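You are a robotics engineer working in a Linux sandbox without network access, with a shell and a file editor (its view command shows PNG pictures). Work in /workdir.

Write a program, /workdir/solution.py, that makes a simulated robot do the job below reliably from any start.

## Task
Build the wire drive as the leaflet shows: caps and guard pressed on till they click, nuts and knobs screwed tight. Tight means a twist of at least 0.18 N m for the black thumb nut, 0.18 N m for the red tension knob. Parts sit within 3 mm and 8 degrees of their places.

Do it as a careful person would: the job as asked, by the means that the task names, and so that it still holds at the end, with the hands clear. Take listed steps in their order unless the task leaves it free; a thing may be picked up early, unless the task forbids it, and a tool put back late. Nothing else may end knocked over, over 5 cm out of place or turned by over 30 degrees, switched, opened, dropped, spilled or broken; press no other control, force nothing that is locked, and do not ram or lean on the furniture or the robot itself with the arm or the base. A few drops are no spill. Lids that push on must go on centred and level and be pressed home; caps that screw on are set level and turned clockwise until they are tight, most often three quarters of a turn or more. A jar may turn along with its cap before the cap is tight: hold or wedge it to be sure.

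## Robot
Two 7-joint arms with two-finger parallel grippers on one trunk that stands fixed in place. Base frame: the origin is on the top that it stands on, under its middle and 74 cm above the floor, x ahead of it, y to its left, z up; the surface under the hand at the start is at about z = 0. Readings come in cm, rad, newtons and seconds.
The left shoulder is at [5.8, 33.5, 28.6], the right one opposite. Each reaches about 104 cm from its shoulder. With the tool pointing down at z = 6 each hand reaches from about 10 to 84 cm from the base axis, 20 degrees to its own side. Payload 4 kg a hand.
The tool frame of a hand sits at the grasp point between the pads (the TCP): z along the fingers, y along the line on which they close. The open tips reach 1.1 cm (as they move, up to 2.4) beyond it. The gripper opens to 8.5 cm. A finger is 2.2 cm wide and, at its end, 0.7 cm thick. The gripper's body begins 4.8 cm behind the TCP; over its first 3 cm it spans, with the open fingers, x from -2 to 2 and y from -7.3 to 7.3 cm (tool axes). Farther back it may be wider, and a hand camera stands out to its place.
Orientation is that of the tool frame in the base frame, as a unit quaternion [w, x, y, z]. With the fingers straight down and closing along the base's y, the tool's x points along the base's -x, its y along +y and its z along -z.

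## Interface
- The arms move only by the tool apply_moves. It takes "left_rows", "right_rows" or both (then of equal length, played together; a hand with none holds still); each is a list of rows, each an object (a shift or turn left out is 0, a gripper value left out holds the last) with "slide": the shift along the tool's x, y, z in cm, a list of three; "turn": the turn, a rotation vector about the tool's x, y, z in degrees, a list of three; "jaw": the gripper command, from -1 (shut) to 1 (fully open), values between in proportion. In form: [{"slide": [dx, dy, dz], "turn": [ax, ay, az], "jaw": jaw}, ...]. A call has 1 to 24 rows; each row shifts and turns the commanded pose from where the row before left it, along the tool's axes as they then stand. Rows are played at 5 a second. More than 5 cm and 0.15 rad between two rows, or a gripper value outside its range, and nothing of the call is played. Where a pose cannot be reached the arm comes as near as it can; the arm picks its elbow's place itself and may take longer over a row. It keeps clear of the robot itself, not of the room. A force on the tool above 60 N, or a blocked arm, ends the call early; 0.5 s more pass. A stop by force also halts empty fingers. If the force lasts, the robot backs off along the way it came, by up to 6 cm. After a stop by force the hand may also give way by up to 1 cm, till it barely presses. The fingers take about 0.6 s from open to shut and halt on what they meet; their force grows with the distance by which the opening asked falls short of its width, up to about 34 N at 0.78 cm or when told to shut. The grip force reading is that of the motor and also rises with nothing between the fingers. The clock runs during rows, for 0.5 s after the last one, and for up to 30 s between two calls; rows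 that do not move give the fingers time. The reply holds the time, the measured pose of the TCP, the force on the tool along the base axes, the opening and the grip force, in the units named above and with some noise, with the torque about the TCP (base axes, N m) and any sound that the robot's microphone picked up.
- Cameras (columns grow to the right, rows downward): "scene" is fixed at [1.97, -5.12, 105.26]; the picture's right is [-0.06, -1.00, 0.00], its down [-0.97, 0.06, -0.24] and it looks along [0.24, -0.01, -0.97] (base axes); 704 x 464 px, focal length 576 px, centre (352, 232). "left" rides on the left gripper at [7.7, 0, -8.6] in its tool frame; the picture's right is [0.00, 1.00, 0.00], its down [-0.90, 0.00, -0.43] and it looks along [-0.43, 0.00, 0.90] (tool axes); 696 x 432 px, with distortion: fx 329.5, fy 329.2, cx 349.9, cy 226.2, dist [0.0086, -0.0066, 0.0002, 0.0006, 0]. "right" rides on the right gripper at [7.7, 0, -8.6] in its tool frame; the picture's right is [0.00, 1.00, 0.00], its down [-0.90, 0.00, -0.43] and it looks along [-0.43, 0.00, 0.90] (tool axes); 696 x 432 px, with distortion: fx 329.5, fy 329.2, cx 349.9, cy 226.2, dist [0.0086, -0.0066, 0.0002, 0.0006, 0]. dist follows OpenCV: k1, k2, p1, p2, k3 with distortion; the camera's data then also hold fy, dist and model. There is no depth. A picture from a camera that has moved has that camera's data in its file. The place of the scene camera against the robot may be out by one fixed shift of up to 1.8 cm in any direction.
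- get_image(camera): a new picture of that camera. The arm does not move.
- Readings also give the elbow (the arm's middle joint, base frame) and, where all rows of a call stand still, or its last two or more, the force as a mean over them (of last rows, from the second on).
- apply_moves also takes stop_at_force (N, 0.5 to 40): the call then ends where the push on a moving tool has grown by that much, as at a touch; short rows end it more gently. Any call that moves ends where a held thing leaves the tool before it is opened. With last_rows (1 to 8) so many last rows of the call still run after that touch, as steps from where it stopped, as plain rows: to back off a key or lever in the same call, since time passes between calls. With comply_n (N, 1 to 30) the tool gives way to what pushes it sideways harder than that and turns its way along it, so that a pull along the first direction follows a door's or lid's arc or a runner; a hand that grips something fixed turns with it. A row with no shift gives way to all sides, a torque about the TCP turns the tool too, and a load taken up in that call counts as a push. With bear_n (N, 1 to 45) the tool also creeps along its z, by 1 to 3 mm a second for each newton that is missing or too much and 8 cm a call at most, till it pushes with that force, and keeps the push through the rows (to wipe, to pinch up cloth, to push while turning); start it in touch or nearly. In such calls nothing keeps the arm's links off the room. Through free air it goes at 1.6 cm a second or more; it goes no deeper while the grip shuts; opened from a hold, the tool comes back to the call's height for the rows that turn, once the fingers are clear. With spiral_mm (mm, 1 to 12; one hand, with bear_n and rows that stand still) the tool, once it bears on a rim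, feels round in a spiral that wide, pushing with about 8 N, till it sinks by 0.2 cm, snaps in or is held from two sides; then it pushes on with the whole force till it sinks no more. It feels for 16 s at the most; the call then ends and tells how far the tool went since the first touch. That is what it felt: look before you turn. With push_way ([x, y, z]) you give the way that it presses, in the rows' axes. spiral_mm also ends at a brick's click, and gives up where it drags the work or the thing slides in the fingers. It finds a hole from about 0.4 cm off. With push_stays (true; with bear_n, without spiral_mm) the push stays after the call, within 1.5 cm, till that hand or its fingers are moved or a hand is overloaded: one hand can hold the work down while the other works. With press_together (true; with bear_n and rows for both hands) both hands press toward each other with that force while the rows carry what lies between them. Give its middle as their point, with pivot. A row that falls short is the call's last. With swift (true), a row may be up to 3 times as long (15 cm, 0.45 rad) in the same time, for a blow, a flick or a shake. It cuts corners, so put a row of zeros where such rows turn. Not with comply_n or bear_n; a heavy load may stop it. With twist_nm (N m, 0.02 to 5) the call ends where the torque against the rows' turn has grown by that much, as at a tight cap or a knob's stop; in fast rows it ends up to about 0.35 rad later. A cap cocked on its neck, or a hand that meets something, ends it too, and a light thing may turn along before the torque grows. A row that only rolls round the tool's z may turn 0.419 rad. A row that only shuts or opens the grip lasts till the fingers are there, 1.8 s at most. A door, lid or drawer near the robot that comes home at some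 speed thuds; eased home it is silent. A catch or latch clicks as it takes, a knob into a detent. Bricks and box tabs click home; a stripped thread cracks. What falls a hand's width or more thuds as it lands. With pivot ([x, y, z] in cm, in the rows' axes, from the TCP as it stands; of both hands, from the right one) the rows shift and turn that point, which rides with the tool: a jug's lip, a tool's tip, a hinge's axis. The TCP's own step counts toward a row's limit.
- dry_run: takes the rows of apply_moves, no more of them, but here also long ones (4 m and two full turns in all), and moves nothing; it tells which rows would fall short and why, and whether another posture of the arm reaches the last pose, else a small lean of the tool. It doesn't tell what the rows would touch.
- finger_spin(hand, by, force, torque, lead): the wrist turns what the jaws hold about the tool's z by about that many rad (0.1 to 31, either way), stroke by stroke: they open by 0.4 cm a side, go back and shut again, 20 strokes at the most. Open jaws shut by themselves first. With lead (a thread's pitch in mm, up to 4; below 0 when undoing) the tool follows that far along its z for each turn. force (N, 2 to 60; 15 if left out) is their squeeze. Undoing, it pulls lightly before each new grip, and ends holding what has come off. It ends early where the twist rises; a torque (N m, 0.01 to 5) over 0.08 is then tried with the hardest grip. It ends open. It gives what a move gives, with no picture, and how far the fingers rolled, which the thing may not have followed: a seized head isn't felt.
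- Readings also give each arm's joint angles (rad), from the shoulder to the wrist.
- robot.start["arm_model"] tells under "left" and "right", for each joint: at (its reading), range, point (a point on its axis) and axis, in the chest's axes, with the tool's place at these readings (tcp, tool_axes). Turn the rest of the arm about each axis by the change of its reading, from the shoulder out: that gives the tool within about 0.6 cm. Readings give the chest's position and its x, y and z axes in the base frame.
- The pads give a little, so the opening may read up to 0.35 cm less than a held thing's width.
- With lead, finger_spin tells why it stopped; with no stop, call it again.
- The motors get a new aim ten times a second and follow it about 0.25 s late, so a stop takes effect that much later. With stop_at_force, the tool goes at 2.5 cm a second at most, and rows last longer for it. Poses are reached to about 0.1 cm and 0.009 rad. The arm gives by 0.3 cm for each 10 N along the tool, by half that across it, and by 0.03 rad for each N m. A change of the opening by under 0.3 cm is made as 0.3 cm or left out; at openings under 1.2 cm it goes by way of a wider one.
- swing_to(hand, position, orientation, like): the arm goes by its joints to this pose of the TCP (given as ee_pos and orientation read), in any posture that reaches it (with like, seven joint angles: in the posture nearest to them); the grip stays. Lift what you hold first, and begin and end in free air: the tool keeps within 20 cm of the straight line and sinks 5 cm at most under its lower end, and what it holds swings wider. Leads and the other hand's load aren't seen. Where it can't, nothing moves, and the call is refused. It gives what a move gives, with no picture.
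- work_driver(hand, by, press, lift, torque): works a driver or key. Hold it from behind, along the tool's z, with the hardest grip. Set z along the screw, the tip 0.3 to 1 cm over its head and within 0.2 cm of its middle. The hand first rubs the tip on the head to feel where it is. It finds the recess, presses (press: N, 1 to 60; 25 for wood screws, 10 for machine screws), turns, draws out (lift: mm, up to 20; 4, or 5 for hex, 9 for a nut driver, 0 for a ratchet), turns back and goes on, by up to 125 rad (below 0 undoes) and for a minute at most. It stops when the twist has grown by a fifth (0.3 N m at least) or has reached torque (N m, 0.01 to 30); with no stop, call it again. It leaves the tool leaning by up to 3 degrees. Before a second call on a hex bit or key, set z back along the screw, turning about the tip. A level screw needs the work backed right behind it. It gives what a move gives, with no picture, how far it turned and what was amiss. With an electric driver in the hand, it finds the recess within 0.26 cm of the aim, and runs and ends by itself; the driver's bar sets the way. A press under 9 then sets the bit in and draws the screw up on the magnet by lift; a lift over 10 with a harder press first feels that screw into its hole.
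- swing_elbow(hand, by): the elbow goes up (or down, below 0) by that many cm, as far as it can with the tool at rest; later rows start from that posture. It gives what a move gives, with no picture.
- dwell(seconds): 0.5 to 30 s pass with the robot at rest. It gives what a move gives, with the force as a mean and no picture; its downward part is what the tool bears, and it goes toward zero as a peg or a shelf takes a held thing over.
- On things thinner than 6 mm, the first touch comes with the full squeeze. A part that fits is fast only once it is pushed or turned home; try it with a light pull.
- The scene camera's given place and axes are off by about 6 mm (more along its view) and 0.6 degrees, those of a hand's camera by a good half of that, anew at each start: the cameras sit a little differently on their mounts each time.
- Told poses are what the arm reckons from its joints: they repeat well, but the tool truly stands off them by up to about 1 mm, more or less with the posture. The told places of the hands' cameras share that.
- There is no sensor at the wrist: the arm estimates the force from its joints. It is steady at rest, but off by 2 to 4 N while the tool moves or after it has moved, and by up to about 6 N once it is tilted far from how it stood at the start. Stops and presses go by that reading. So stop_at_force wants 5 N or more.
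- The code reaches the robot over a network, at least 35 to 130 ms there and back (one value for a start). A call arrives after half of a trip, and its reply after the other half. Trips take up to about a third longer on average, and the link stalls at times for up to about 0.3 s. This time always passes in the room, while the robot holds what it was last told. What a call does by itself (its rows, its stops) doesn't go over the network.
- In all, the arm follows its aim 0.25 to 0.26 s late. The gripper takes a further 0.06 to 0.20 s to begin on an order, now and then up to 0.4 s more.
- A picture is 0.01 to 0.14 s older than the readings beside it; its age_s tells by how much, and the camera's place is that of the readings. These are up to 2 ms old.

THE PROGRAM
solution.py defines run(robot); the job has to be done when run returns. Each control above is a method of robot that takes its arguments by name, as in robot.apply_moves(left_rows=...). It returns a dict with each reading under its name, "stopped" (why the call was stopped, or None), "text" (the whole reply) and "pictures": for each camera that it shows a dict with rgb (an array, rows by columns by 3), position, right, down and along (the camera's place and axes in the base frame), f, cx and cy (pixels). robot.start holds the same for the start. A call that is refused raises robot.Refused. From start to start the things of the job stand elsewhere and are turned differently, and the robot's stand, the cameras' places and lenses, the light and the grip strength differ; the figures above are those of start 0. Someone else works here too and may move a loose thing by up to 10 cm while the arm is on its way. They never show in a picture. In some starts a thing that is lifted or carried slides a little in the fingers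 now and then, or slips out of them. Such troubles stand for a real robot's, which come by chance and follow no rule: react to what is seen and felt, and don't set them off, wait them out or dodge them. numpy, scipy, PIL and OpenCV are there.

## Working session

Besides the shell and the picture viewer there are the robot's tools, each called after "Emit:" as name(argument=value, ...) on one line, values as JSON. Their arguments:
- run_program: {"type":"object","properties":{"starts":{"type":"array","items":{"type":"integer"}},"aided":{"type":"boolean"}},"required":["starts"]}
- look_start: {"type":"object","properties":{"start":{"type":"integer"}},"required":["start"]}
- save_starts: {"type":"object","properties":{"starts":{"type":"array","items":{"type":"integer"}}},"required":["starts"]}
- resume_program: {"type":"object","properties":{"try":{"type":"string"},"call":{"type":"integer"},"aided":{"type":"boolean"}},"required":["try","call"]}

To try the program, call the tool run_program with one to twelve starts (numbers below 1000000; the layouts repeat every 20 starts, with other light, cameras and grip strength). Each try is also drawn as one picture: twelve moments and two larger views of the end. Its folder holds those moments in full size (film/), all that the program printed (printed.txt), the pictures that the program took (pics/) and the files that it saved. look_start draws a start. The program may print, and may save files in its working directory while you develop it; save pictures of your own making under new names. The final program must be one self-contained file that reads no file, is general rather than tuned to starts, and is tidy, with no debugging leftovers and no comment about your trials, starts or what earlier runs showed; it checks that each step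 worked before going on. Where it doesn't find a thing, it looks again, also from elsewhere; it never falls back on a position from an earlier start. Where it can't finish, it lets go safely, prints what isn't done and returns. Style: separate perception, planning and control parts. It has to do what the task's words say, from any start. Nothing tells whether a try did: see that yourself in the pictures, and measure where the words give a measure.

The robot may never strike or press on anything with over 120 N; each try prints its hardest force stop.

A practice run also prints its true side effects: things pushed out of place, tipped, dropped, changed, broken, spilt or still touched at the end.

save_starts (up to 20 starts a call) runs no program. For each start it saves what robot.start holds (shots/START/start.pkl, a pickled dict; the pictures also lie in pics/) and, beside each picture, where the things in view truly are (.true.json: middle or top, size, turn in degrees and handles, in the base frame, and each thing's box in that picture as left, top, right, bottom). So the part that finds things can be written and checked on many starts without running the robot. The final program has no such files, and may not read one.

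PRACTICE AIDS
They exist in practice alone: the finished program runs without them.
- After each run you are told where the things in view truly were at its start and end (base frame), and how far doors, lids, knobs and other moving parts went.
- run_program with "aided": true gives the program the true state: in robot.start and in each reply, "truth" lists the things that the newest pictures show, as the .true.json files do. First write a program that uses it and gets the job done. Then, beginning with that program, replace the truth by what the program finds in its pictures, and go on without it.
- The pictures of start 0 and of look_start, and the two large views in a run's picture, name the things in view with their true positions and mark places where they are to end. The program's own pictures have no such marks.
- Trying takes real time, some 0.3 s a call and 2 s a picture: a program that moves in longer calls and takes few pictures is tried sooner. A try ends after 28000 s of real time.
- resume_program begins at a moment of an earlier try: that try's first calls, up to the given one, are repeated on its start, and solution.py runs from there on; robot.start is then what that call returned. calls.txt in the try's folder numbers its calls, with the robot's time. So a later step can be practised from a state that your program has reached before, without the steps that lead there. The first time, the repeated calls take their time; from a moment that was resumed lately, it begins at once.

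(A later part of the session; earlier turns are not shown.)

```bash
cd /workdir; ls; ls src dev runs; wc -l src/*; cat dev/mk.sh
```

```text
dev
pics
runs
shots
solution.py
src
start0
view
dev:
ba.pkl
ba.py
ba2.pkl
ba2.py
cal0.pkl
core.py
geo.py
lib0.py
mk.sh
p1.py
parts.py
parts2.py
pins.py
seats.py
t_a.py
t_b.py
t_c.py
t_d.py
t_state.py
t_survey.py
v1.py
v10.py
v11.py
v12.py
v2.py
v3.py
v4.py
v5.py
v6.py
v7.py
v8.py
v9.py

runs:
002_start0
003_start0
004_start0
005_start0
006_start0
006_start1
006_start2
006_start3
007_start0
008_start0
009_start0
010_start0
011_start0
012_start0
013_start0
014_start0
015_start0
016_start0

src:
00_head.py
10_geometry.py
20_product.py
25_gripper.py
30_edges.py
35_fit.py
40_detect.py
45_bench.py
50_reach.py
55_grips.py
60_hand.py
70_build.py
   14 src/00_head.py
  251 src/10_geometry.py
  164 src/20_product.py
   31 src/25_gripper.py
  141 src/30_edges.py
  139 src/35_fit.py
  203 src/40_detect.py
   21 src/45_bench.py
   69 src/50_reach.py
  193 src/55_grips.py
  134 src/60_hand.py
   49 src/70_build.py
 1409 total
#!/bin/bash
# usage: mk.sh [extra dev files...]
cd /workdir; cat src/*.py "$@" > solution.py; python3 -c "import ast;ast.parse(open('solution.py').read())"
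```

```bash
cd /workdir; cat src/00_head.py src/10_geometry.py src/20_product.py src/25_gripper.py
```

```text
"""Builds the four-roll wire drive with two arms.

Lengths are in cm and angles in rad. A pose is a 4 x 4 matrix. The file has
five parts: geometry, product (what the leaflet shows), perception, planning
and control.
"""
from dataclasses import dataclass, field
from functools import cached_property, lru_cache

import cv2
import numpy as np
from scipy.optimize import least_squares
from scipy.spatial.transform import Rotation


# ----------------------------------------------------------------------------
# Geometry
# ----------------------------------------------------------------------------

UP = np.array([0.0, 0.0, 1.0])


def rotation(vector):
    return cv2.Rodrigues(np.asarray(vector, float).reshape(3))[0]


def rotation_vector(matrix):
    return Rotation.from_matrix(matrix).as_rotvec()


def pose(position=(0, 0, 0), axes=None):
    result = np.eye(4)
    result[:3, 3] = position
    if axes is not None:
        result[:3, :3] = axes
    return result


def upright(x, y, z=0.0, yaw=0.0):
    return pose((x, y, z), rotation((0, 0, yaw)))


def inverse(T):
    return pose(-T[:3, :3].T @ T[:3, 3], T[:3, :3].T)


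def carry(T, points):
    return np.asarray(points, float) @ T[:3, :3].T + T[:3, 3]


def raised(T, height):
    return pose(UP * height) @ T


def nudged(T, step):
    """The pose after a shift and a turn, both given in its own axes."""
    return T @ pose(step[:3], rotation(step[3:]))


def between(start, goal, share):
    turn = rotation_vector(start[:3, :3].T @ goal[:3, :3])
    return pose(start[:3, 3] + share * (goal - start)[:3, 3], start[:3, :3] @ rotation(share * turn))


def yaw_of(T):
    return np.arctan2(T[1, 0], T[0, 0])


def tilt_of(T):
    return np.arccos(np.clip(T[2, 2], -1, 1))


def wrapped(angle, period=2 * np.pi):
    return (angle + period / 2) % period - period / 2


def length(vector):
    return float(np.linalg.norm(vector))


def unit(vectors):
    return vectors / (np.linalg.norm(vectors, axis=-1, keepdims=True) + 1e-12)


def evenly(low, high, spacing):
    return np.linspace(low, high, int(np.ceil((high - low) / spacing)) + 1)


def line_samples(a, b, spacing):
    """Points along a line, clear of its ends, with its direction."""
    a, b = np.asarray(a, float), np.asarray(b, float)
    count = max(1, int(length(b - a) / spacing))
    share = (np.arange(count) + 1.0) / (count + 1)
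    return a + share[:, None] * (b - a), np.tile(unit(b - a), (count, 1))


def circle_samples(radius, z, x, y, spacing):
    count = max(12, int(2 * np.pi * radius / spacing))
    angle = 2 * np.pi * (np.arange(count) + 0.5) / count
    c, s = np.cos(angle), np.sin(angle)
    return (np.stack([x + radius * c, y + radius * s, 0 * c + z], 1),
            np.stack([-s, c, 0 * c], 1))


def slab_span(start, way, low, high):
    way = np.where(np.abs(way) < 1e-9, 1e-9, way)
    a, b = (low - start) / way, (high - start) / way
    return np.minimum(a, b), np.maximum(a, b)


@dataclass
class Ring:
    """A circle that shows on a level face."""
    radius: float
    z: float
    x: float = 0.0
    y: float = 0.0
    paint: str = ""

    def hull(self):
        return circle_samples(self.radius, self.z, self.x, self.y, 0.4)[0]

    def edges(self, eye, spacing):
        return [circle_samples(self.radius, self.z, self.x, self.y, spacing)]


@dataclass
class Outline:
    """A polygon that shows on a level face; shade is +1 if light, -1 if dark."""
    corners: list
    z: float
    shade: int = 0

    def edges(self, eye, spacing):
        points = [(x, y, self.z) for x, y in self.corners]
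        return [line_samples(a, b, spacing)
                for a, b in zip(points, points[1:] + points[:1])]


@dataclass
class Cylinder:
    """An upright cylinder; shows names those of its edges that stand out."""
    radius: float
    low: float
    high: float
    x: float = 0.0
    y: float = 0.0
    shows: str = "top sides foot"
    paint: str = ""

    def hull(self):
        return np.concatenate([circle_samples(self.radius, z, self.x, self.y, 0.4)[0]
                               for z in (self.low, self.high)])

    def edges(self, eye, spacing):
        found = [circle_samples(self.radius, z, self.x, self.y, spacing)
                 for name, z in (("top", self.high), ("foot", self.low))
                 if name in self.shows]
        dx, dy = eye[0] - self.x, eye[1] - self.y
        if "sides" in self.shows and np.hypot(dx, dy) > 2 * self.radius:
            half = np.arccos(self.radius / np.hypot(dx, dy))
            for angle in np.arctan2(dy, dx) + np.array([half, -half]):
                x = self.x + self.radius * np.cos(angle)
                y = self.y + self.radius * np.sin(angle)
                found.append(line_samples((x, y, self.low), (x, y, self.high), spacing))
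        return found

    def surface(self, spacing):
        rings = [(self.radius, z) for z in evenly(self.low, self.high, spacing)]
        rings += [(radius, z) for radius in evenly(0, self.radius, spacing)[:-1]
                  for z in (self.low, self.high)]
        return np.concatenate([circle_samples(*ring, self.x, self.y, spacing)[0] for ring in rings])

    def hides(self, points, eye, margin):
        way = eye - points
        start = points[:, :2] - (self.x, self.y)
        a = (way[:, :2] ** 2).sum(1) + 1e-9
        b = (start * way[:, :2]).sum(1)
        root = b * b - a * ((start ** 2).sum(1) - (self.radius + margin) ** 2)
        half = np.sqrt(np.maximum(root, 0))
        near, far = slab_span(points[:, 2], way[:, 2], self.low - margin, self.high + margin)
        near, far = np.maximum(near, (-b - half) / a), np.minimum(far, (half - b) / a)
        return (root > 0) & (far > np.maximum(near, 0))

    def distance(self, points):
        radial = np.hypot(points[:, 0] - self.x, points[:, 1] - self.y) - self.radius
        axial = np.maximum(self.low - points[:, 2], points[:, 2] - self.high)
        return np.where((radial > 0) & (axial > 0), np.hypot(radial, axial), np.maximum(radial, axial))


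@dataclass
class Box:
    half_x: float
    half_y: float
    low: float
    high: float
    x: float = 0.0
    y: float = 0.0
    shows: str = "top sides foot"
    paint: str = ""

    def hull(self):
        return np.array([(x, y, z) for z in (self.low, self.high)
                         for x, y in rectangle(self.half_x, self.half_y, self.x, self.y)])

    def edges(self, eye, spacing):
        corners = rectangle(self.half_x, self.half_y, self.x, self.y)
        found = []
        for name, z in (("top", self.high), ("foot", self.low)):
            if name in self.shows:
                found += Outline(corners, z).edges(eye, spacing)
        if "sides" in self.shows:
            found += [line_samples((x, y, self.low), (x, y, self.high), spacing)
                      for x, y in corners]
        return found

    def bounds(self, margin=0.0):
        return (np.array([self.x - self.half_x, self.y - self.half_y, self.low]) - margin,
                np.array([self.x + self.half_x, self.y + self.half_y, self.high]) + margin)

    def surface(self, spacing):
        low, high = self.bounds()
        grid = np.stack(np.meshgrid(*map(evenly, low, high, [spacing] * 3)), -1).reshape(-1, 3)
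        return grid[self.distance(grid) > -1e-6]

    def hides(self, points, eye, margin):
        near, far = slab_span(points, eye - points, *self.bounds(margin))
        return far.min(1) > np.maximum(near.max(1), 0)

    def distance(self, points):
        low, high = self.bounds()
        outside = np.maximum(low - points, points - high)
        return np.where(outside.max(1) > 0,
                        np.linalg.norm(np.maximum(outside, 0), axis=1), outside.max(1))


def rectangle(half_x, half_y, x=0.0, y=0.0):
    return [(x - half_x, y - half_y), (x + half_x, y - half_y),
            (x + half_x, y + half_y), (x - half_x, y + half_y)]


def solids(shape):
    return [piece for piece in shape if isinstance(piece, (Cylinder, Box))]


def hidden(points, eye, bodies, margin):
    """Which points the bodies, pairs of shape and pose, hide from the eye."""
    result = np.zeros(len(points), bool)
    for shape, T in bodies:
        back = inverse(T)
        local, local_eye = carry(back, points), carry(back, eye)
        for piece in solids(shape):
            result |= piece.hides(local, local_eye, margin)
    return result


def distance_to(points, bodies):
    """Each point's distance from the nearest of the bodies."""
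    result = np.full(len(points), 99.0)
    for shape, T in bodies:
        local = carry(inverse(T), points)
        for piece in solids(shape):
            result = np.minimum(result, piece.distance(local))
    return result


# ----------------------------------------------------------------------------
# Product: the housing and the parts, as the leaflet shows them
# ----------------------------------------------------------------------------
# The housing's frame lies in the middle of its top plate, x along the arrow
# and y toward the motor. A part's frame lies in the middle of its underside.

PLATE_HEIGHT = 4.4
WIRE_Y, AXLE_Y, ARM_Y, SHAFT_Y = 1.275, -0.6, 3.155, -2.03
SOCKET_X, AXLE_X, PIVOT_X, STUD_X = 7.5, 3.6, 0.9, 6.3

PLATE = Outline(rectangle(9.3, 5.4), 0)
SOCKETS = [Outline(rectangle(0.84, 0.84, k * SOCKET_X, WIRE_Y), 0, -1) for k in (-1, 0, 1)]
ARROW = Outline([(-2.266, -4.85), (0.987, -4.85), (0.987, -5.284), (2.46, -4.714),
                 (0.987, -4.144), (0.987, -4.578), (-2.266, -4.578)], 0, 1)
PINS = [Cylinder(0.5, 0, 1.85, 0, SHAFT_Y, "sides")] + [
    pin for k in (-1, 1) for pin in (
        Cylinder(0.5, 0, 2.3, k * AXLE_X, AXLE_Y, "sides"),
        Cylinder(0.3, 2.3, 3.3, k * AXLE_X, AXLE_Y, "sides"),
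        Cylinder(0.3, 0, 1.95, k * PIVOT_X, ARM_Y, "sides"),
        Cylinder(0.3, 0, 2.05, k * STUD_X, ARM_Y, "sides"))]
CASE = [Box(9.3, 5.4, -PLATE_HEIGHT, 0, shows=""),
        Box(2.1, 5.2, -PLATE_HEIGHT, -0.1, 0, 10.5, shows="")]
HOUSING = [PLATE, ARROW] + SOCKETS + PINS + CASE


@dataclass
class Hold:
    """A stretch of a part's axis where the jaws take it; across is the way flat faces look."""
    width: float
    low: float
    high: float
    across: tuple = ()


@dataclass(eq=False)
class Kind:
    """A kind of part.

    It looks the same after a turn by period (0 if round). falls lists the
    other ways in which it can rest, as the angle of its axis from the vertical
    and the side toward which it leans, in degrees.
    """
    name: str
    shape: list
    paint: str
    holds: list
    period: float = 0.0
    falls: tuple = ()
    fastening: str = "loose"

    @cached_property
    def solids(self):
        return [(piece, piece.hull()) for piece in solids(self.shape)]

    @cached_property
    def rings(self):
        return [(piece, piece.hull()) for piece in self.shape
                if isinstance(piece, Ring) and piece.paint]

    @cached_property
    def hull(self):
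        return np.concatenate([points for _, points in self.solids])

    @cached_property
    def height(self):
        return self.hull[:, 2].max()

    @cached_property
    def middle(self):
        return UP * self.height / 2

    def resting(self, x, y, axes):
        """The pose with these axes, on the bench, with the middle over x and y."""
        offset = axes @ self.middle
        return pose((x - offset[0], y - offset[1], -(self.hull @ axes[2]).min()), axes)


def guide(colour):
    shape = [Box(0.8, 0.8, 0, 4.0, paint=colour)]
    shape += [Box(0.35, 0.2, 2.58, 2.98, x, 0, "", "brass") for x in (-1.15, 1.15)]
    return Kind(f"{colour} wire guide", shape, colour,
                [Hold(1.6, 1.5, 4.0, (0, 1, 0)), Hold(1.6, 3.05, 4.0, (1, 0, 0))],
                np.pi, ((90, 90), (76, 0), (180, 0)))


def gear(size, radius):
    shape = [Cylinder(radius, 0, 1.12, shows="top sides", paint="brass"),
             Ring(1.03, 1.16), Ring(0.54, 1.16, paint="hole")]
    return Kind(f"{size} gear", shape, "brass", [Hold(2 * radius, 0, 1.15)])


def cap(name, paint, radius, rim, top_radius, top):
    shape = [Cylinder(radius, 0, rim, paint=paint),
             Cylinder(top_radius, rim, top, shows="top", paint=paint)]
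    return Kind(name, shape, paint, [Hold(2 * radius, 0, rim)], falls=((90, 0), (180, 0)),
                fastening="click")


BLUE_GUIDE, WHITE_GUIDE, GREEN_GUIDE = guide("blue"), guide("white"), guide("green")
SMALL_GEAR, LARGE_GEAR = gear("small", 1.6), gear("large", 2.2)
PRESSURE_ARM = Kind(
    "pressure arm",
    [Box(3.5, 0.9, 0, 1.15, paint="steel"), Cylinder(0.5, 1.15, 3.05, shows="sides", paint="steel"),
     Ring(0.35, 1.15, -2.7, 0, "hole"), Ring(0.35, 1.15, 2.7, 0, "hole")],
    "steel", [Hold(1.0, 1.3, 3.0)], np.pi, ((90, 90), (115, 90)))
FEED_ROLL = Kind(
    "grooved feed roll", [Cylinder(1.85, 0, 1.15, paint="black"), Ring(0.55, 1.15, paint="hole")],
    "black", [Hold(3.7, 0, 1.15)])
PRESSURE_ROLL = Kind(
    "pressure roll",
    [Cylinder(1.83, 0, 1.12, shows="top sides", paint="steel"), Ring(1.39, 1.12, paint="seal"),
     Ring(0.86, 1.12, paint="steel"), Ring(0.56, 1.12, paint="hole")],
    "seal", [Hold(3.7, 0, 1.15)])
GUARD = cap("gear guard", "yellow", 1.5, 1.07, 1.2, 1.38)
AXLE_CAP = cap("axle cap", "orange", 0.85, 1.03, 0.7, 1.2)
THUMB_NUT = Kind(
    "black thumb nut",
    [Cylinder(0.75, 0, 1.58, paint="brass"), Cylinder(1.26, 1.58, 3.0, paint="black"),
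     Ring(0.4, 3.0, paint="brass")],
    "black", [Hold(2.5, 1.58, 3.0)], falls=((72, 0), (180, 0)), fastening="screw")
KNOB = Kind(
    "red tension knob",
    [Cylinder(0.7, 0, 1.16, paint="brass"), Cylinder(0.7, 1.16, 2.79, shows="sides", paint="red"),
     Cylinder(1.27, 2.79, 4.18, paint="red")],
    "red", [Hold(2.5, 2.79, 4.18)], falls=((79, 0), (180, 0)), fastening="screw")


@dataclass(eq=False)
class Seat:
    """A part's place on the housing, and how the fingers get there between its neighbours.

    Heights are those of the part's underside over the plate: z when it is home,
    entry where it first meets its pin or socket, release where the fingers can
    go no lower. The jaws close along the angle closing from the arrow, with
    the fingertips the height tips above the underside.
    """
    kind: Kind
    x: float
    y: float
    z: float
    entry: float
    release: float
    closing: float
    tips: float


def pair(kind, x, y, z, entry, release, closing, tips):
    return [Seat(kind, k * x, y, z, entry, release, k * closing, tips) for k in (-1, 1)]


SEATS = (
    [Seat(kind, k * SOCKET_X, WIRE_Y, -0.8, 0, -0.8, 90, 3.0)
     for k, kind in ((-1, BLUE_GUIDE), (0, WHITE_GUIDE), (1, GREEN_GUIDE))]
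    + [Seat(SMALL_GEAR, 0, SHAFT_Y, 0, 1.9, 0, 0, 0.4)]
    + pair(LARGE_GEAR, AXLE_X, AXLE_Y, 0, 3.3, 0, 90, 0.4)
    + pair(PRESSURE_ARM, AXLE_X, ARM_Y, 0, 2.05, 0, 90, 1.5)
    + pair(FEED_ROLL, AXLE_X, AXLE_Y, 1.16, 3.3, 1.9, 40, 0.55)
    + pair(PRESSURE_ROLL, AXLE_X, ARM_Y, 1.15, 3.1, 1.95, 20, 0.55)
    + [Seat(GUARD, 0, SHAFT_Y, 1.16, 1.9, 1.75, 0, 0.65)]
    + pair(AXLE_CAP, AXLE_X, ARM_Y, 2.3, 3.1, 2.3, 0, 0.3)
    + pair(THUMB_NUT, AXLE_X, AXLE_Y, 2.31, 3.3, 2.31, 0, 1.8)
    + pair(KNOB, STUD_X, ARM_Y, 1.15, 2.05, 1.15, -80, 3.0))
KINDS = list(dict.fromkeys(seat.kind for seat in SEATS))

def tip_reach(opening):
    """How far the fingertips stand beyond the TCP at this opening."""
    return np.sqrt(5.67 ** 2 - (opening / 2 - 0.55) ** 2) - 3.22


def gripper_shape(opening):
    """The fingers, palm, camera and wrist in the tool's frame."""
    tip, half = tip_reach(opening), opening / 2
    shape = [Box(2.0, 7.0, -9.5, -4.8), Cylinder(4.0, -15, -9.5), Cylinder(5.0, -35, -15)]
    for k in (-1, 1):
        shape += [Box(1.1, 0.33, tip - 3.75, tip, 0, k * (half + 0.33)),
                  Box(0.75, 0.16, tip - 3.75, tip - 0.4, 0, k * (half + 0.82)),
                  Box(0.75, 0.16, tip - 3.75, tip - 0.9, 0, k * (half + 1.14)),
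                  Box(1.4, 1.6, tip - 5.5, tip - 3.7, 0, k * (half + 1.6)),
                  Box(1.9, 2.4, -4.8, tip - 5.3, 0, k * (half + 2.4))]
    return shape


CAMERA_BODY = Box(2.8, 2.2, -12.5, -7.8, 7.8, 0)



def robot_feet(start):
    """The columns on which the arms stand and the pole between them, as bodies."""
    chest = np.array(start["chest position"])
    columns = [chest + model["point"][0] for model in
               (start["arm_model"]["left"], start["arm_model"]["right"])]
    pole = [Cylinder(4.7, 0, 8), Box(9, 2.7, 8, 10.5, -1.8), Cylinder(2.0, 10, 110)]
    return ([([Cylinder(4.7, 0, 34)], upright(x, y)) for x, y, _ in columns]
            + [(pole, upright(*chest[:2]))])
```

```bash
cd /workdir; cat src/30_edges.py src/35_fit.py
```

```text
# ----------------------------------------------------------------------------
# Perception
# ----------------------------------------------------------------------------

TABLE_COLOUR = np.array([0.82, 1.0, 0.84], np.float32)
PAINTS = {
    # red less green, blue less yellow, tolerance, share that glare leaves, brightness range
    "table": (-0.165, -0.065, 0.075, 1.0, 0.3, 1.4),
    "blue": (-0.32, 0.48, 0.2, 0.6, 0.2, 9), "green": (-0.5, -0.17, 0.15, 0.6, 0.15, 9),
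    "brass": (0.13, -0.45, 0.16, 0.45, 0.15, 9), "yellow": (0.15, -0.66, 0.15, 0.7, 0.3, 9),
    "orange": (0.41, -0.52, 0.15, 0.65, 0.3, 9), "red": (0.58, -0.33, 0.16, 0.65, 0.2, 9),
    "seal": (0.58, -0.31, 0.13, 0.28, 0.3, 9), "black": (0.04, -0.07, 0.13, 1.0, -1, 0.95),
    "white": (0.01, -0.05, 0.13, 1.0, 0.6, 9), "steel": (0.02, -0.04, 0.14, 1.0, 0.3, 9),
    "plate": (-0.03, -0.06, 0.09, 1.0, 0.2, 0.95), "hole": (0.0, -0.1, 2.0, 1.0, -1, 0.7)}


class View:
    """A picture with its camera; mount corrects the camera's told pose."""

    def __init__(self, picture, mount=np.zeros(6), blockers=()):
        axes = np.array([picture[name] for name in ("right", "down", "along")], float).T
        left, _, right = np.linalg.svd(axes)
        self.told = pose(picture["position"], left @ right)
        self.focal = np.array([picture["f"], picture.get("fy", picture["f"])])
        self.centre = np.array([picture["cx"], picture["cy"]])
        self.distortion = np.array(picture.get("dist", np.zeros(5)), float)
        self.image = cv2.GaussianBlur(picture["rgb"].astype(np.float32), (0, 0), 0.7)
        self.blockers = list(blockers)
        self.remount(mount)

    def remount(self, mount):
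        self.pose = nudged(self.told, mount)
        self.eye = self.pose[:3, 3]

    def project(self, points):
        local = (np.asarray(points, float) - self.eye) @ self.pose[:3, :3]
        depth = np.maximum(local[..., 2], 1e-3)
        x, y = np.clip(local[..., 0] / depth, -2, 2), np.clip(local[..., 1] / depth, -2, 2)
        k1, k2, p1, p2, k3 = self.distortion
        r2 = x * x + y * y
        gain = 1 + r2 * (k1 + r2 * (k2 + r2 * k3))
        bent = [x * gain + 2 * p1 * x * y + p2 * (r2 + 2 * x * x),
                y * gain + 2 * p2 * x * y + p1 * (r2 + 2 * y * y)]
        return np.stack(bent, -1) * self.focal + self.centre

    def on_level(self, pixels, z):
        """The points at height z that show in these pixels."""
        plain = (np.asarray(pixels, float).reshape(-1, 1, 2) - self.centre) / self.focal
        plain = cv2.undistortPoints(plain, np.eye(3), self.distortion).reshape(-1, 2)
        ways = np.c_[plain, np.ones(len(plain))] @ self.pose[:3, :3].T
        return self.eye + ways * ((z - self.eye[2]) / np.minimum(ways[:, 2], -1e-3))[:, None]

    def inside(self, pixels, border=4):
        rows, columns = self.image.shape[:2]
        return ((pixels > border) & (pixels < (columns - border, rows - border))).all(-1)

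    def colours(self, pixels):
        grid = np.asarray(pixels, np.float32)
        grid = grid.reshape(-1, grid.shape[-2], 2)
        values = cv2.remap(self.image, grid, None, cv2.INTER_CUBIC,
                           borderMode=cv2.BORDER_REPLICATE)
        return values.reshape(*np.shape(pixels)[:-1], 3)

    @cached_property
    def tints(self):
        """Hue and brightness of each pixel, with the bench top as the standard."""
        pixels = self.image[::4, ::4].reshape(-1, 3)
        greenness = (2 * pixels[:, 1] - pixels[:, 0] - pixels[:, 2]) / (pixels.sum(1) + 30)
        typical = np.percentile(greenness, 85)
        bench = np.median(pixels[np.abs(greenness - typical) <= 0.2 * abs(typical)], 0)
        image = self.image * (TABLE_COLOUR / np.maximum(bench, 1))
        brightness = image.max(2)
        red, green, blue = np.moveaxis(image, 2, 0) / (brightness + 0.08)
        return np.stack([red - green, blue - (red + green) / 2, brightness], 2)

    def sees(self, points, others=(), margin=0.1):
        return (self.inside(self.project(points))
                & ~hidden(points, self.eye, self.blockers + list(others), margin))


def likeness(tints, paint):
    """From 0 to 1, how well the tints agree with a paint."""
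    red, blue, tolerance, faded, darkest, lightest = PAINTS[paint]
    faded = faded + max(0.75 - faded, 0) * np.clip((1.45 - tints[..., 2]) / 0.7, 0, 1)
    share = np.clip((tints[..., 0] * red + tints[..., 1] * blue) / (red ** 2 + blue ** 2), faded, 1)
    distance = np.hypot(tints[..., 0] - share * red, tints[..., 1] - share * blue) / tolerance
    within = np.minimum(tints[..., 2] - darkest, lightest - tints[..., 2])
    return np.clip(2 * (1.25 - distance), 0, 1) * np.clip(0.5 + 5 * within, 0, 1)


class Edges:
    """The edges of a shape that one view shows when the shape has pose T."""

    def __init__(self, view, shape, T, others=(), spacing=0.15):
        eye = carry(inverse(T), view.eye)
        runs = [(points, ways, np.full(len(points), getattr(piece, "shade", 0)))
                for piece in shape for points, ways in piece.edges(eye, spacing)]
        points, ways, shades = (np.concatenate(column) for column in zip(*runs))
        seen = (~hidden(points, eye, [(shape, np.eye(4))], -0.02)
                & view.sees(carry(T, points), others))
        self.view = view
        self.points, self.ways, self.shades = points[seen], ways[seen], shades[seen]

    def __len__(self):
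        return len(self.points)

    def place(self, T):
        """Pixels of the edge points, and the normals toward the inner side."""
        pixels = self.view.project(carry(T, self.points))
        along = unit(self.view.project(carry(T, self.points + 0.01 * self.ways)) - pixels)
        return pixels, np.stack([along[:, 1], -along[:, 0]], 1)

    def contrast(self, change):
        """Edge strength from colour changes shaped (points, samples, 3)."""
        shades = self.shades[:, None]
        return np.where(shades == 0, np.linalg.norm(change, axis=2),
                        np.maximum(change.sum(2) * shades / np.sqrt(3), 0))

    def measure(self, T, reach):
        """Finds the picture's edge within reach pixels across each model edge."""
        pixels, self.normals = self.place(T)
        steps = np.arange(-reach - 0.5, reach + 0.75, 0.25)
        profile = self.view.colours(pixels[:, None] + steps[:, None] * self.normals[:, None])
        strength = self.contrast(profile[:, 4:] - profile[:, :-4])
        steps = steps[2:-2]
        peak = np.zeros(strength.shape, bool)
        peak[:, 1:-1] = ((strength[:, 1:-1] >= strength[:, :-2])
                         & (strength[:, 1:-1] > strength[:, 2:]))
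        merit = peak * np.sqrt(strength) * np.exp(-0.5 * (steps / reach) ** 2)
        best = np.clip(merit.argmax(1), 1, len(steps) - 2)
        index = np.arange(len(best))
        before, top, after = (strength[index, best + k] for k in (-1, 0, 1))
        shift = np.clip(0.5 * (before - after) / np.minimum(before - 2 * top + after, -1e-6), -1, 1)
        self.found = pixels + (steps[best] + 0.25 * shift)[:, None] * self.normals
        self.weights = peak[index, best] * np.clip((top - 2.5) / 8, 0, 1)

    def misfit(self, T):
        """Distances in pixels between the model's edges and the measured ones."""
        return ((self.view.project(carry(T, self.points)) - self.found) * self.normals).sum(1)


def shifted(T, step, axes, middle):
    """The pose after a shift along the axes and a turn about its point middle."""
    point = carry(T, middle)
    return pose(point + axes @ step[:3], rotation(axes @ step[3:])) @ pose(-point) @ T


def solve(misfit, start, spread, weights, tolerance):
    """Robust least squares that keeps each unknown within about its spread of zero."""
    base = misfit(start)
    slopes = np.stack([(misfit(start + 1e-4 * way) - base) / 1e-4
                       for way in np.eye(len(start))], 1)
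    prior = (0.8 / np.asarray(spread)) ** 2
    step = np.zeros(len(start))
    for _ in range(8):
        trust = weights / (1 + ((base + slopes @ step) / tolerance) ** 2)
        step = -np.linalg.solve(slopes.T @ (slopes * trust[:, None]) + np.diag(prior),
                                slopes.T @ (trust * base) + prior * start)
    return start + step


def agreement(edge_sets, T):
    """The share of the model's edge points that have a picture edge on them."""
    hits = [(np.abs(edges.misfit(T)) < 1.0) & (edges.weights > 0.15) for edges in edge_sets]
    return float(np.concatenate(hits).mean())


def fit_edges(views, shape, guess, spread, others=(), reaches=(5, 3, 2, 1.5),
              axes=np.eye(3), middle=np.zeros(3), spacing=0.15):
    """Fits a shape's pose to the views; returns the pose and its agreement."""
    def posed(step):
        return shifted(guess, step, axes, middle)

    step = np.zeros(6)
    for reach in reaches:
        edge_sets = [Edges(view, shape, posed(step), others, spacing) for view in views]
        edge_sets = [edges for edges in edge_sets if len(edges) >= 8]
        if not edge_sets:
            return guess, 0.0
        for edges in edge_sets:
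            edges.measure(posed(step), reach)
        step = solve(lambda s: np.concatenate([edges.misfit(posed(s)) for edges in edge_sets]),
                     step, spread, np.concatenate([edges.weights for edges in edge_sets]),
                     0.3 * reach)
    return posed(step), agreement(edge_sets, posed(step))


def search_edges(view, shape, poses, others=(), spacing=0.2):
    """Of poses near the first one, that whose edges are the strongest."""
    edges = Edges(view, shape, poses[0], others, spacing)
    if len(edges) < 8:
        return poses[0]
    stack = np.array(poses)
    pixels = view.project(edges.points @ stack[:, :3, :3].transpose(0, 2, 1) + stack[:, None, :3, 3])
    normals = edges.place(poses[0])[1]
    change = view.colours(pixels + normals) - view.colours(pixels - normals)
    strength = edges.contrast(change.transpose(1, 0, 2))
    return poses[int(np.minimum(strength, 30).sum(0).argmax())]


def lattice(*spans):
    """All combinations of steps, given as (limit, stride) pairs; zero comes first."""
    axes = [stride * np.arange(-round(limit / stride), round(limit / stride) + 1)
            for limit, stride in spans]
    steps = np.stack(np.meshgrid(*axes), -1).reshape(-1, len(spans))
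    return steps[np.argsort(np.abs(steps).sum(1))]


def locate_housing(views):
    """The housing's pose and agreement, found by its grey plate with the white arrow."""
    cell, half = 0.3, 42
    x, y = np.meshgrid(np.arange(0, 70, cell), np.arange(-48, 48, cell))

    def stencil(corners, yaw):
        canvas = np.zeros((8 * half + 1, 8 * half + 1), np.float32)
        corners = np.array(corners) @ rotation((0, 0, yaw))[:2, :2].T
        cv2.fillPoly(canvas, [np.int32(np.round(4 * (corners / cell + half)))], 1)
        canvas = cv2.blur(canvas, (5, 5))[::4, ::4]
        return canvas / canvas.sum()

    matches = []
    for view in views:
        points = np.stack([x, y, np.full_like(x, PLATE_HEIGHT)], -1)
        seen = view.sees(points.reshape(-1, 3), margin=0.4).reshape(x.shape)
        tints = cv2.remap(view.tints, view.project(points).astype(np.float32), None, cv2.INTER_LINEAR)
        grey = np.float32(likeness(tints, "plate") * seen)
        white = np.float32(likeness(tints, "white") * seen * (tints[..., 2] > 1.0))
        for yaw in np.radians(np.arange(0, 360, 4)):
            score = (cv2.matchTemplate(grey, stencil(PLATE.corners, yaw), cv2.TM_CCORR) ** 3
                     * cv2.matchTemplate(white, stencil(ARROW.corners, yaw), cv2.TM_CCORR))
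            _, best, _, (column, row) = cv2.minMaxLoc(score)
            spot = (row + half, column + half)
            matches.append((best, upright(x[spot], y[spot], PLATE_HEIGHT, yaw), view))
    matches.sort(key=lambda match: -match[0])
    return max((find_housing(view, guess, limit=1.0) for _, guess, view in matches[:8]),
               key=lambda result: result[1])


def find_housing(view, guess, others=(), limit=0.6):
    """The housing's pose as one view shows it, and the agreement."""
    stride = length(view.eye - guess[:3, 3]) / 250
    poses = [guess @ upright(x, y, 0, yaw)
             for x, y, yaw in lattice((limit, stride), (limit, stride), (0.03, 0.015))]
    guess = search_edges(view, HOUSING, poses, others, 0.5)
    return fit_edges([view], HOUSING, guess, (0.5, 0.5, 0.3, 1e-4, 1e-4, 0.05), others,
                     (4, 2.5, 1.5), spacing=0.25)


def calibrate(view_sets, housing):
    """Finds the housing's pose and each camera's mount from its views of the housing."""
    housing = upright(housing[0, 3], housing[1, 3], PLATE_HEIGHT, yaw_of(housing))
    pairs = [(k, view) for k, views in enumerate(view_sets) for view in views]
    edge_sets, kept = [], []
    for k, view in pairs:
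        seen_at, agreed = find_housing(view, housing, limit=1.2)
        edges = Edges(view, HOUSING, seen_at, spacing=0.25)
        if agreed > 0.6 and len(edges) > 30:
            edges.measure(seen_at, 1.5)
            edge_sets.append(edges)
            kept.append(k)
    if any(kept.count(k) < 3 for k in range(len(view_sets))):
        return None

    def misfit(values):
        T = housing @ upright(*values[:4])
        for k, edges in zip(kept, edge_sets):
            edges.view.remount(values[4 + 6 * k:10 + 6 * k])
        return np.concatenate([edges.misfit(T) for edges in edge_sets])

    spread = [1, 1, 0.01, 0.1] + [0.5, 0.5, 0.5, 0.01, 0.01, 0.01] * len(view_sets)
    weights = np.concatenate([edges.weights for edges in edge_sets])
    values = np.zeros(len(spread))
    for tolerance in (5, 1, 0.7):
        values = solve(misfit, values, spread, weights, tolerance)
    mounts = values[4:].reshape(-1, 6)
    for k, view in pairs:
        view.remount(mounts[k])
    return housing @ upright(*values[:4]), mounts
```

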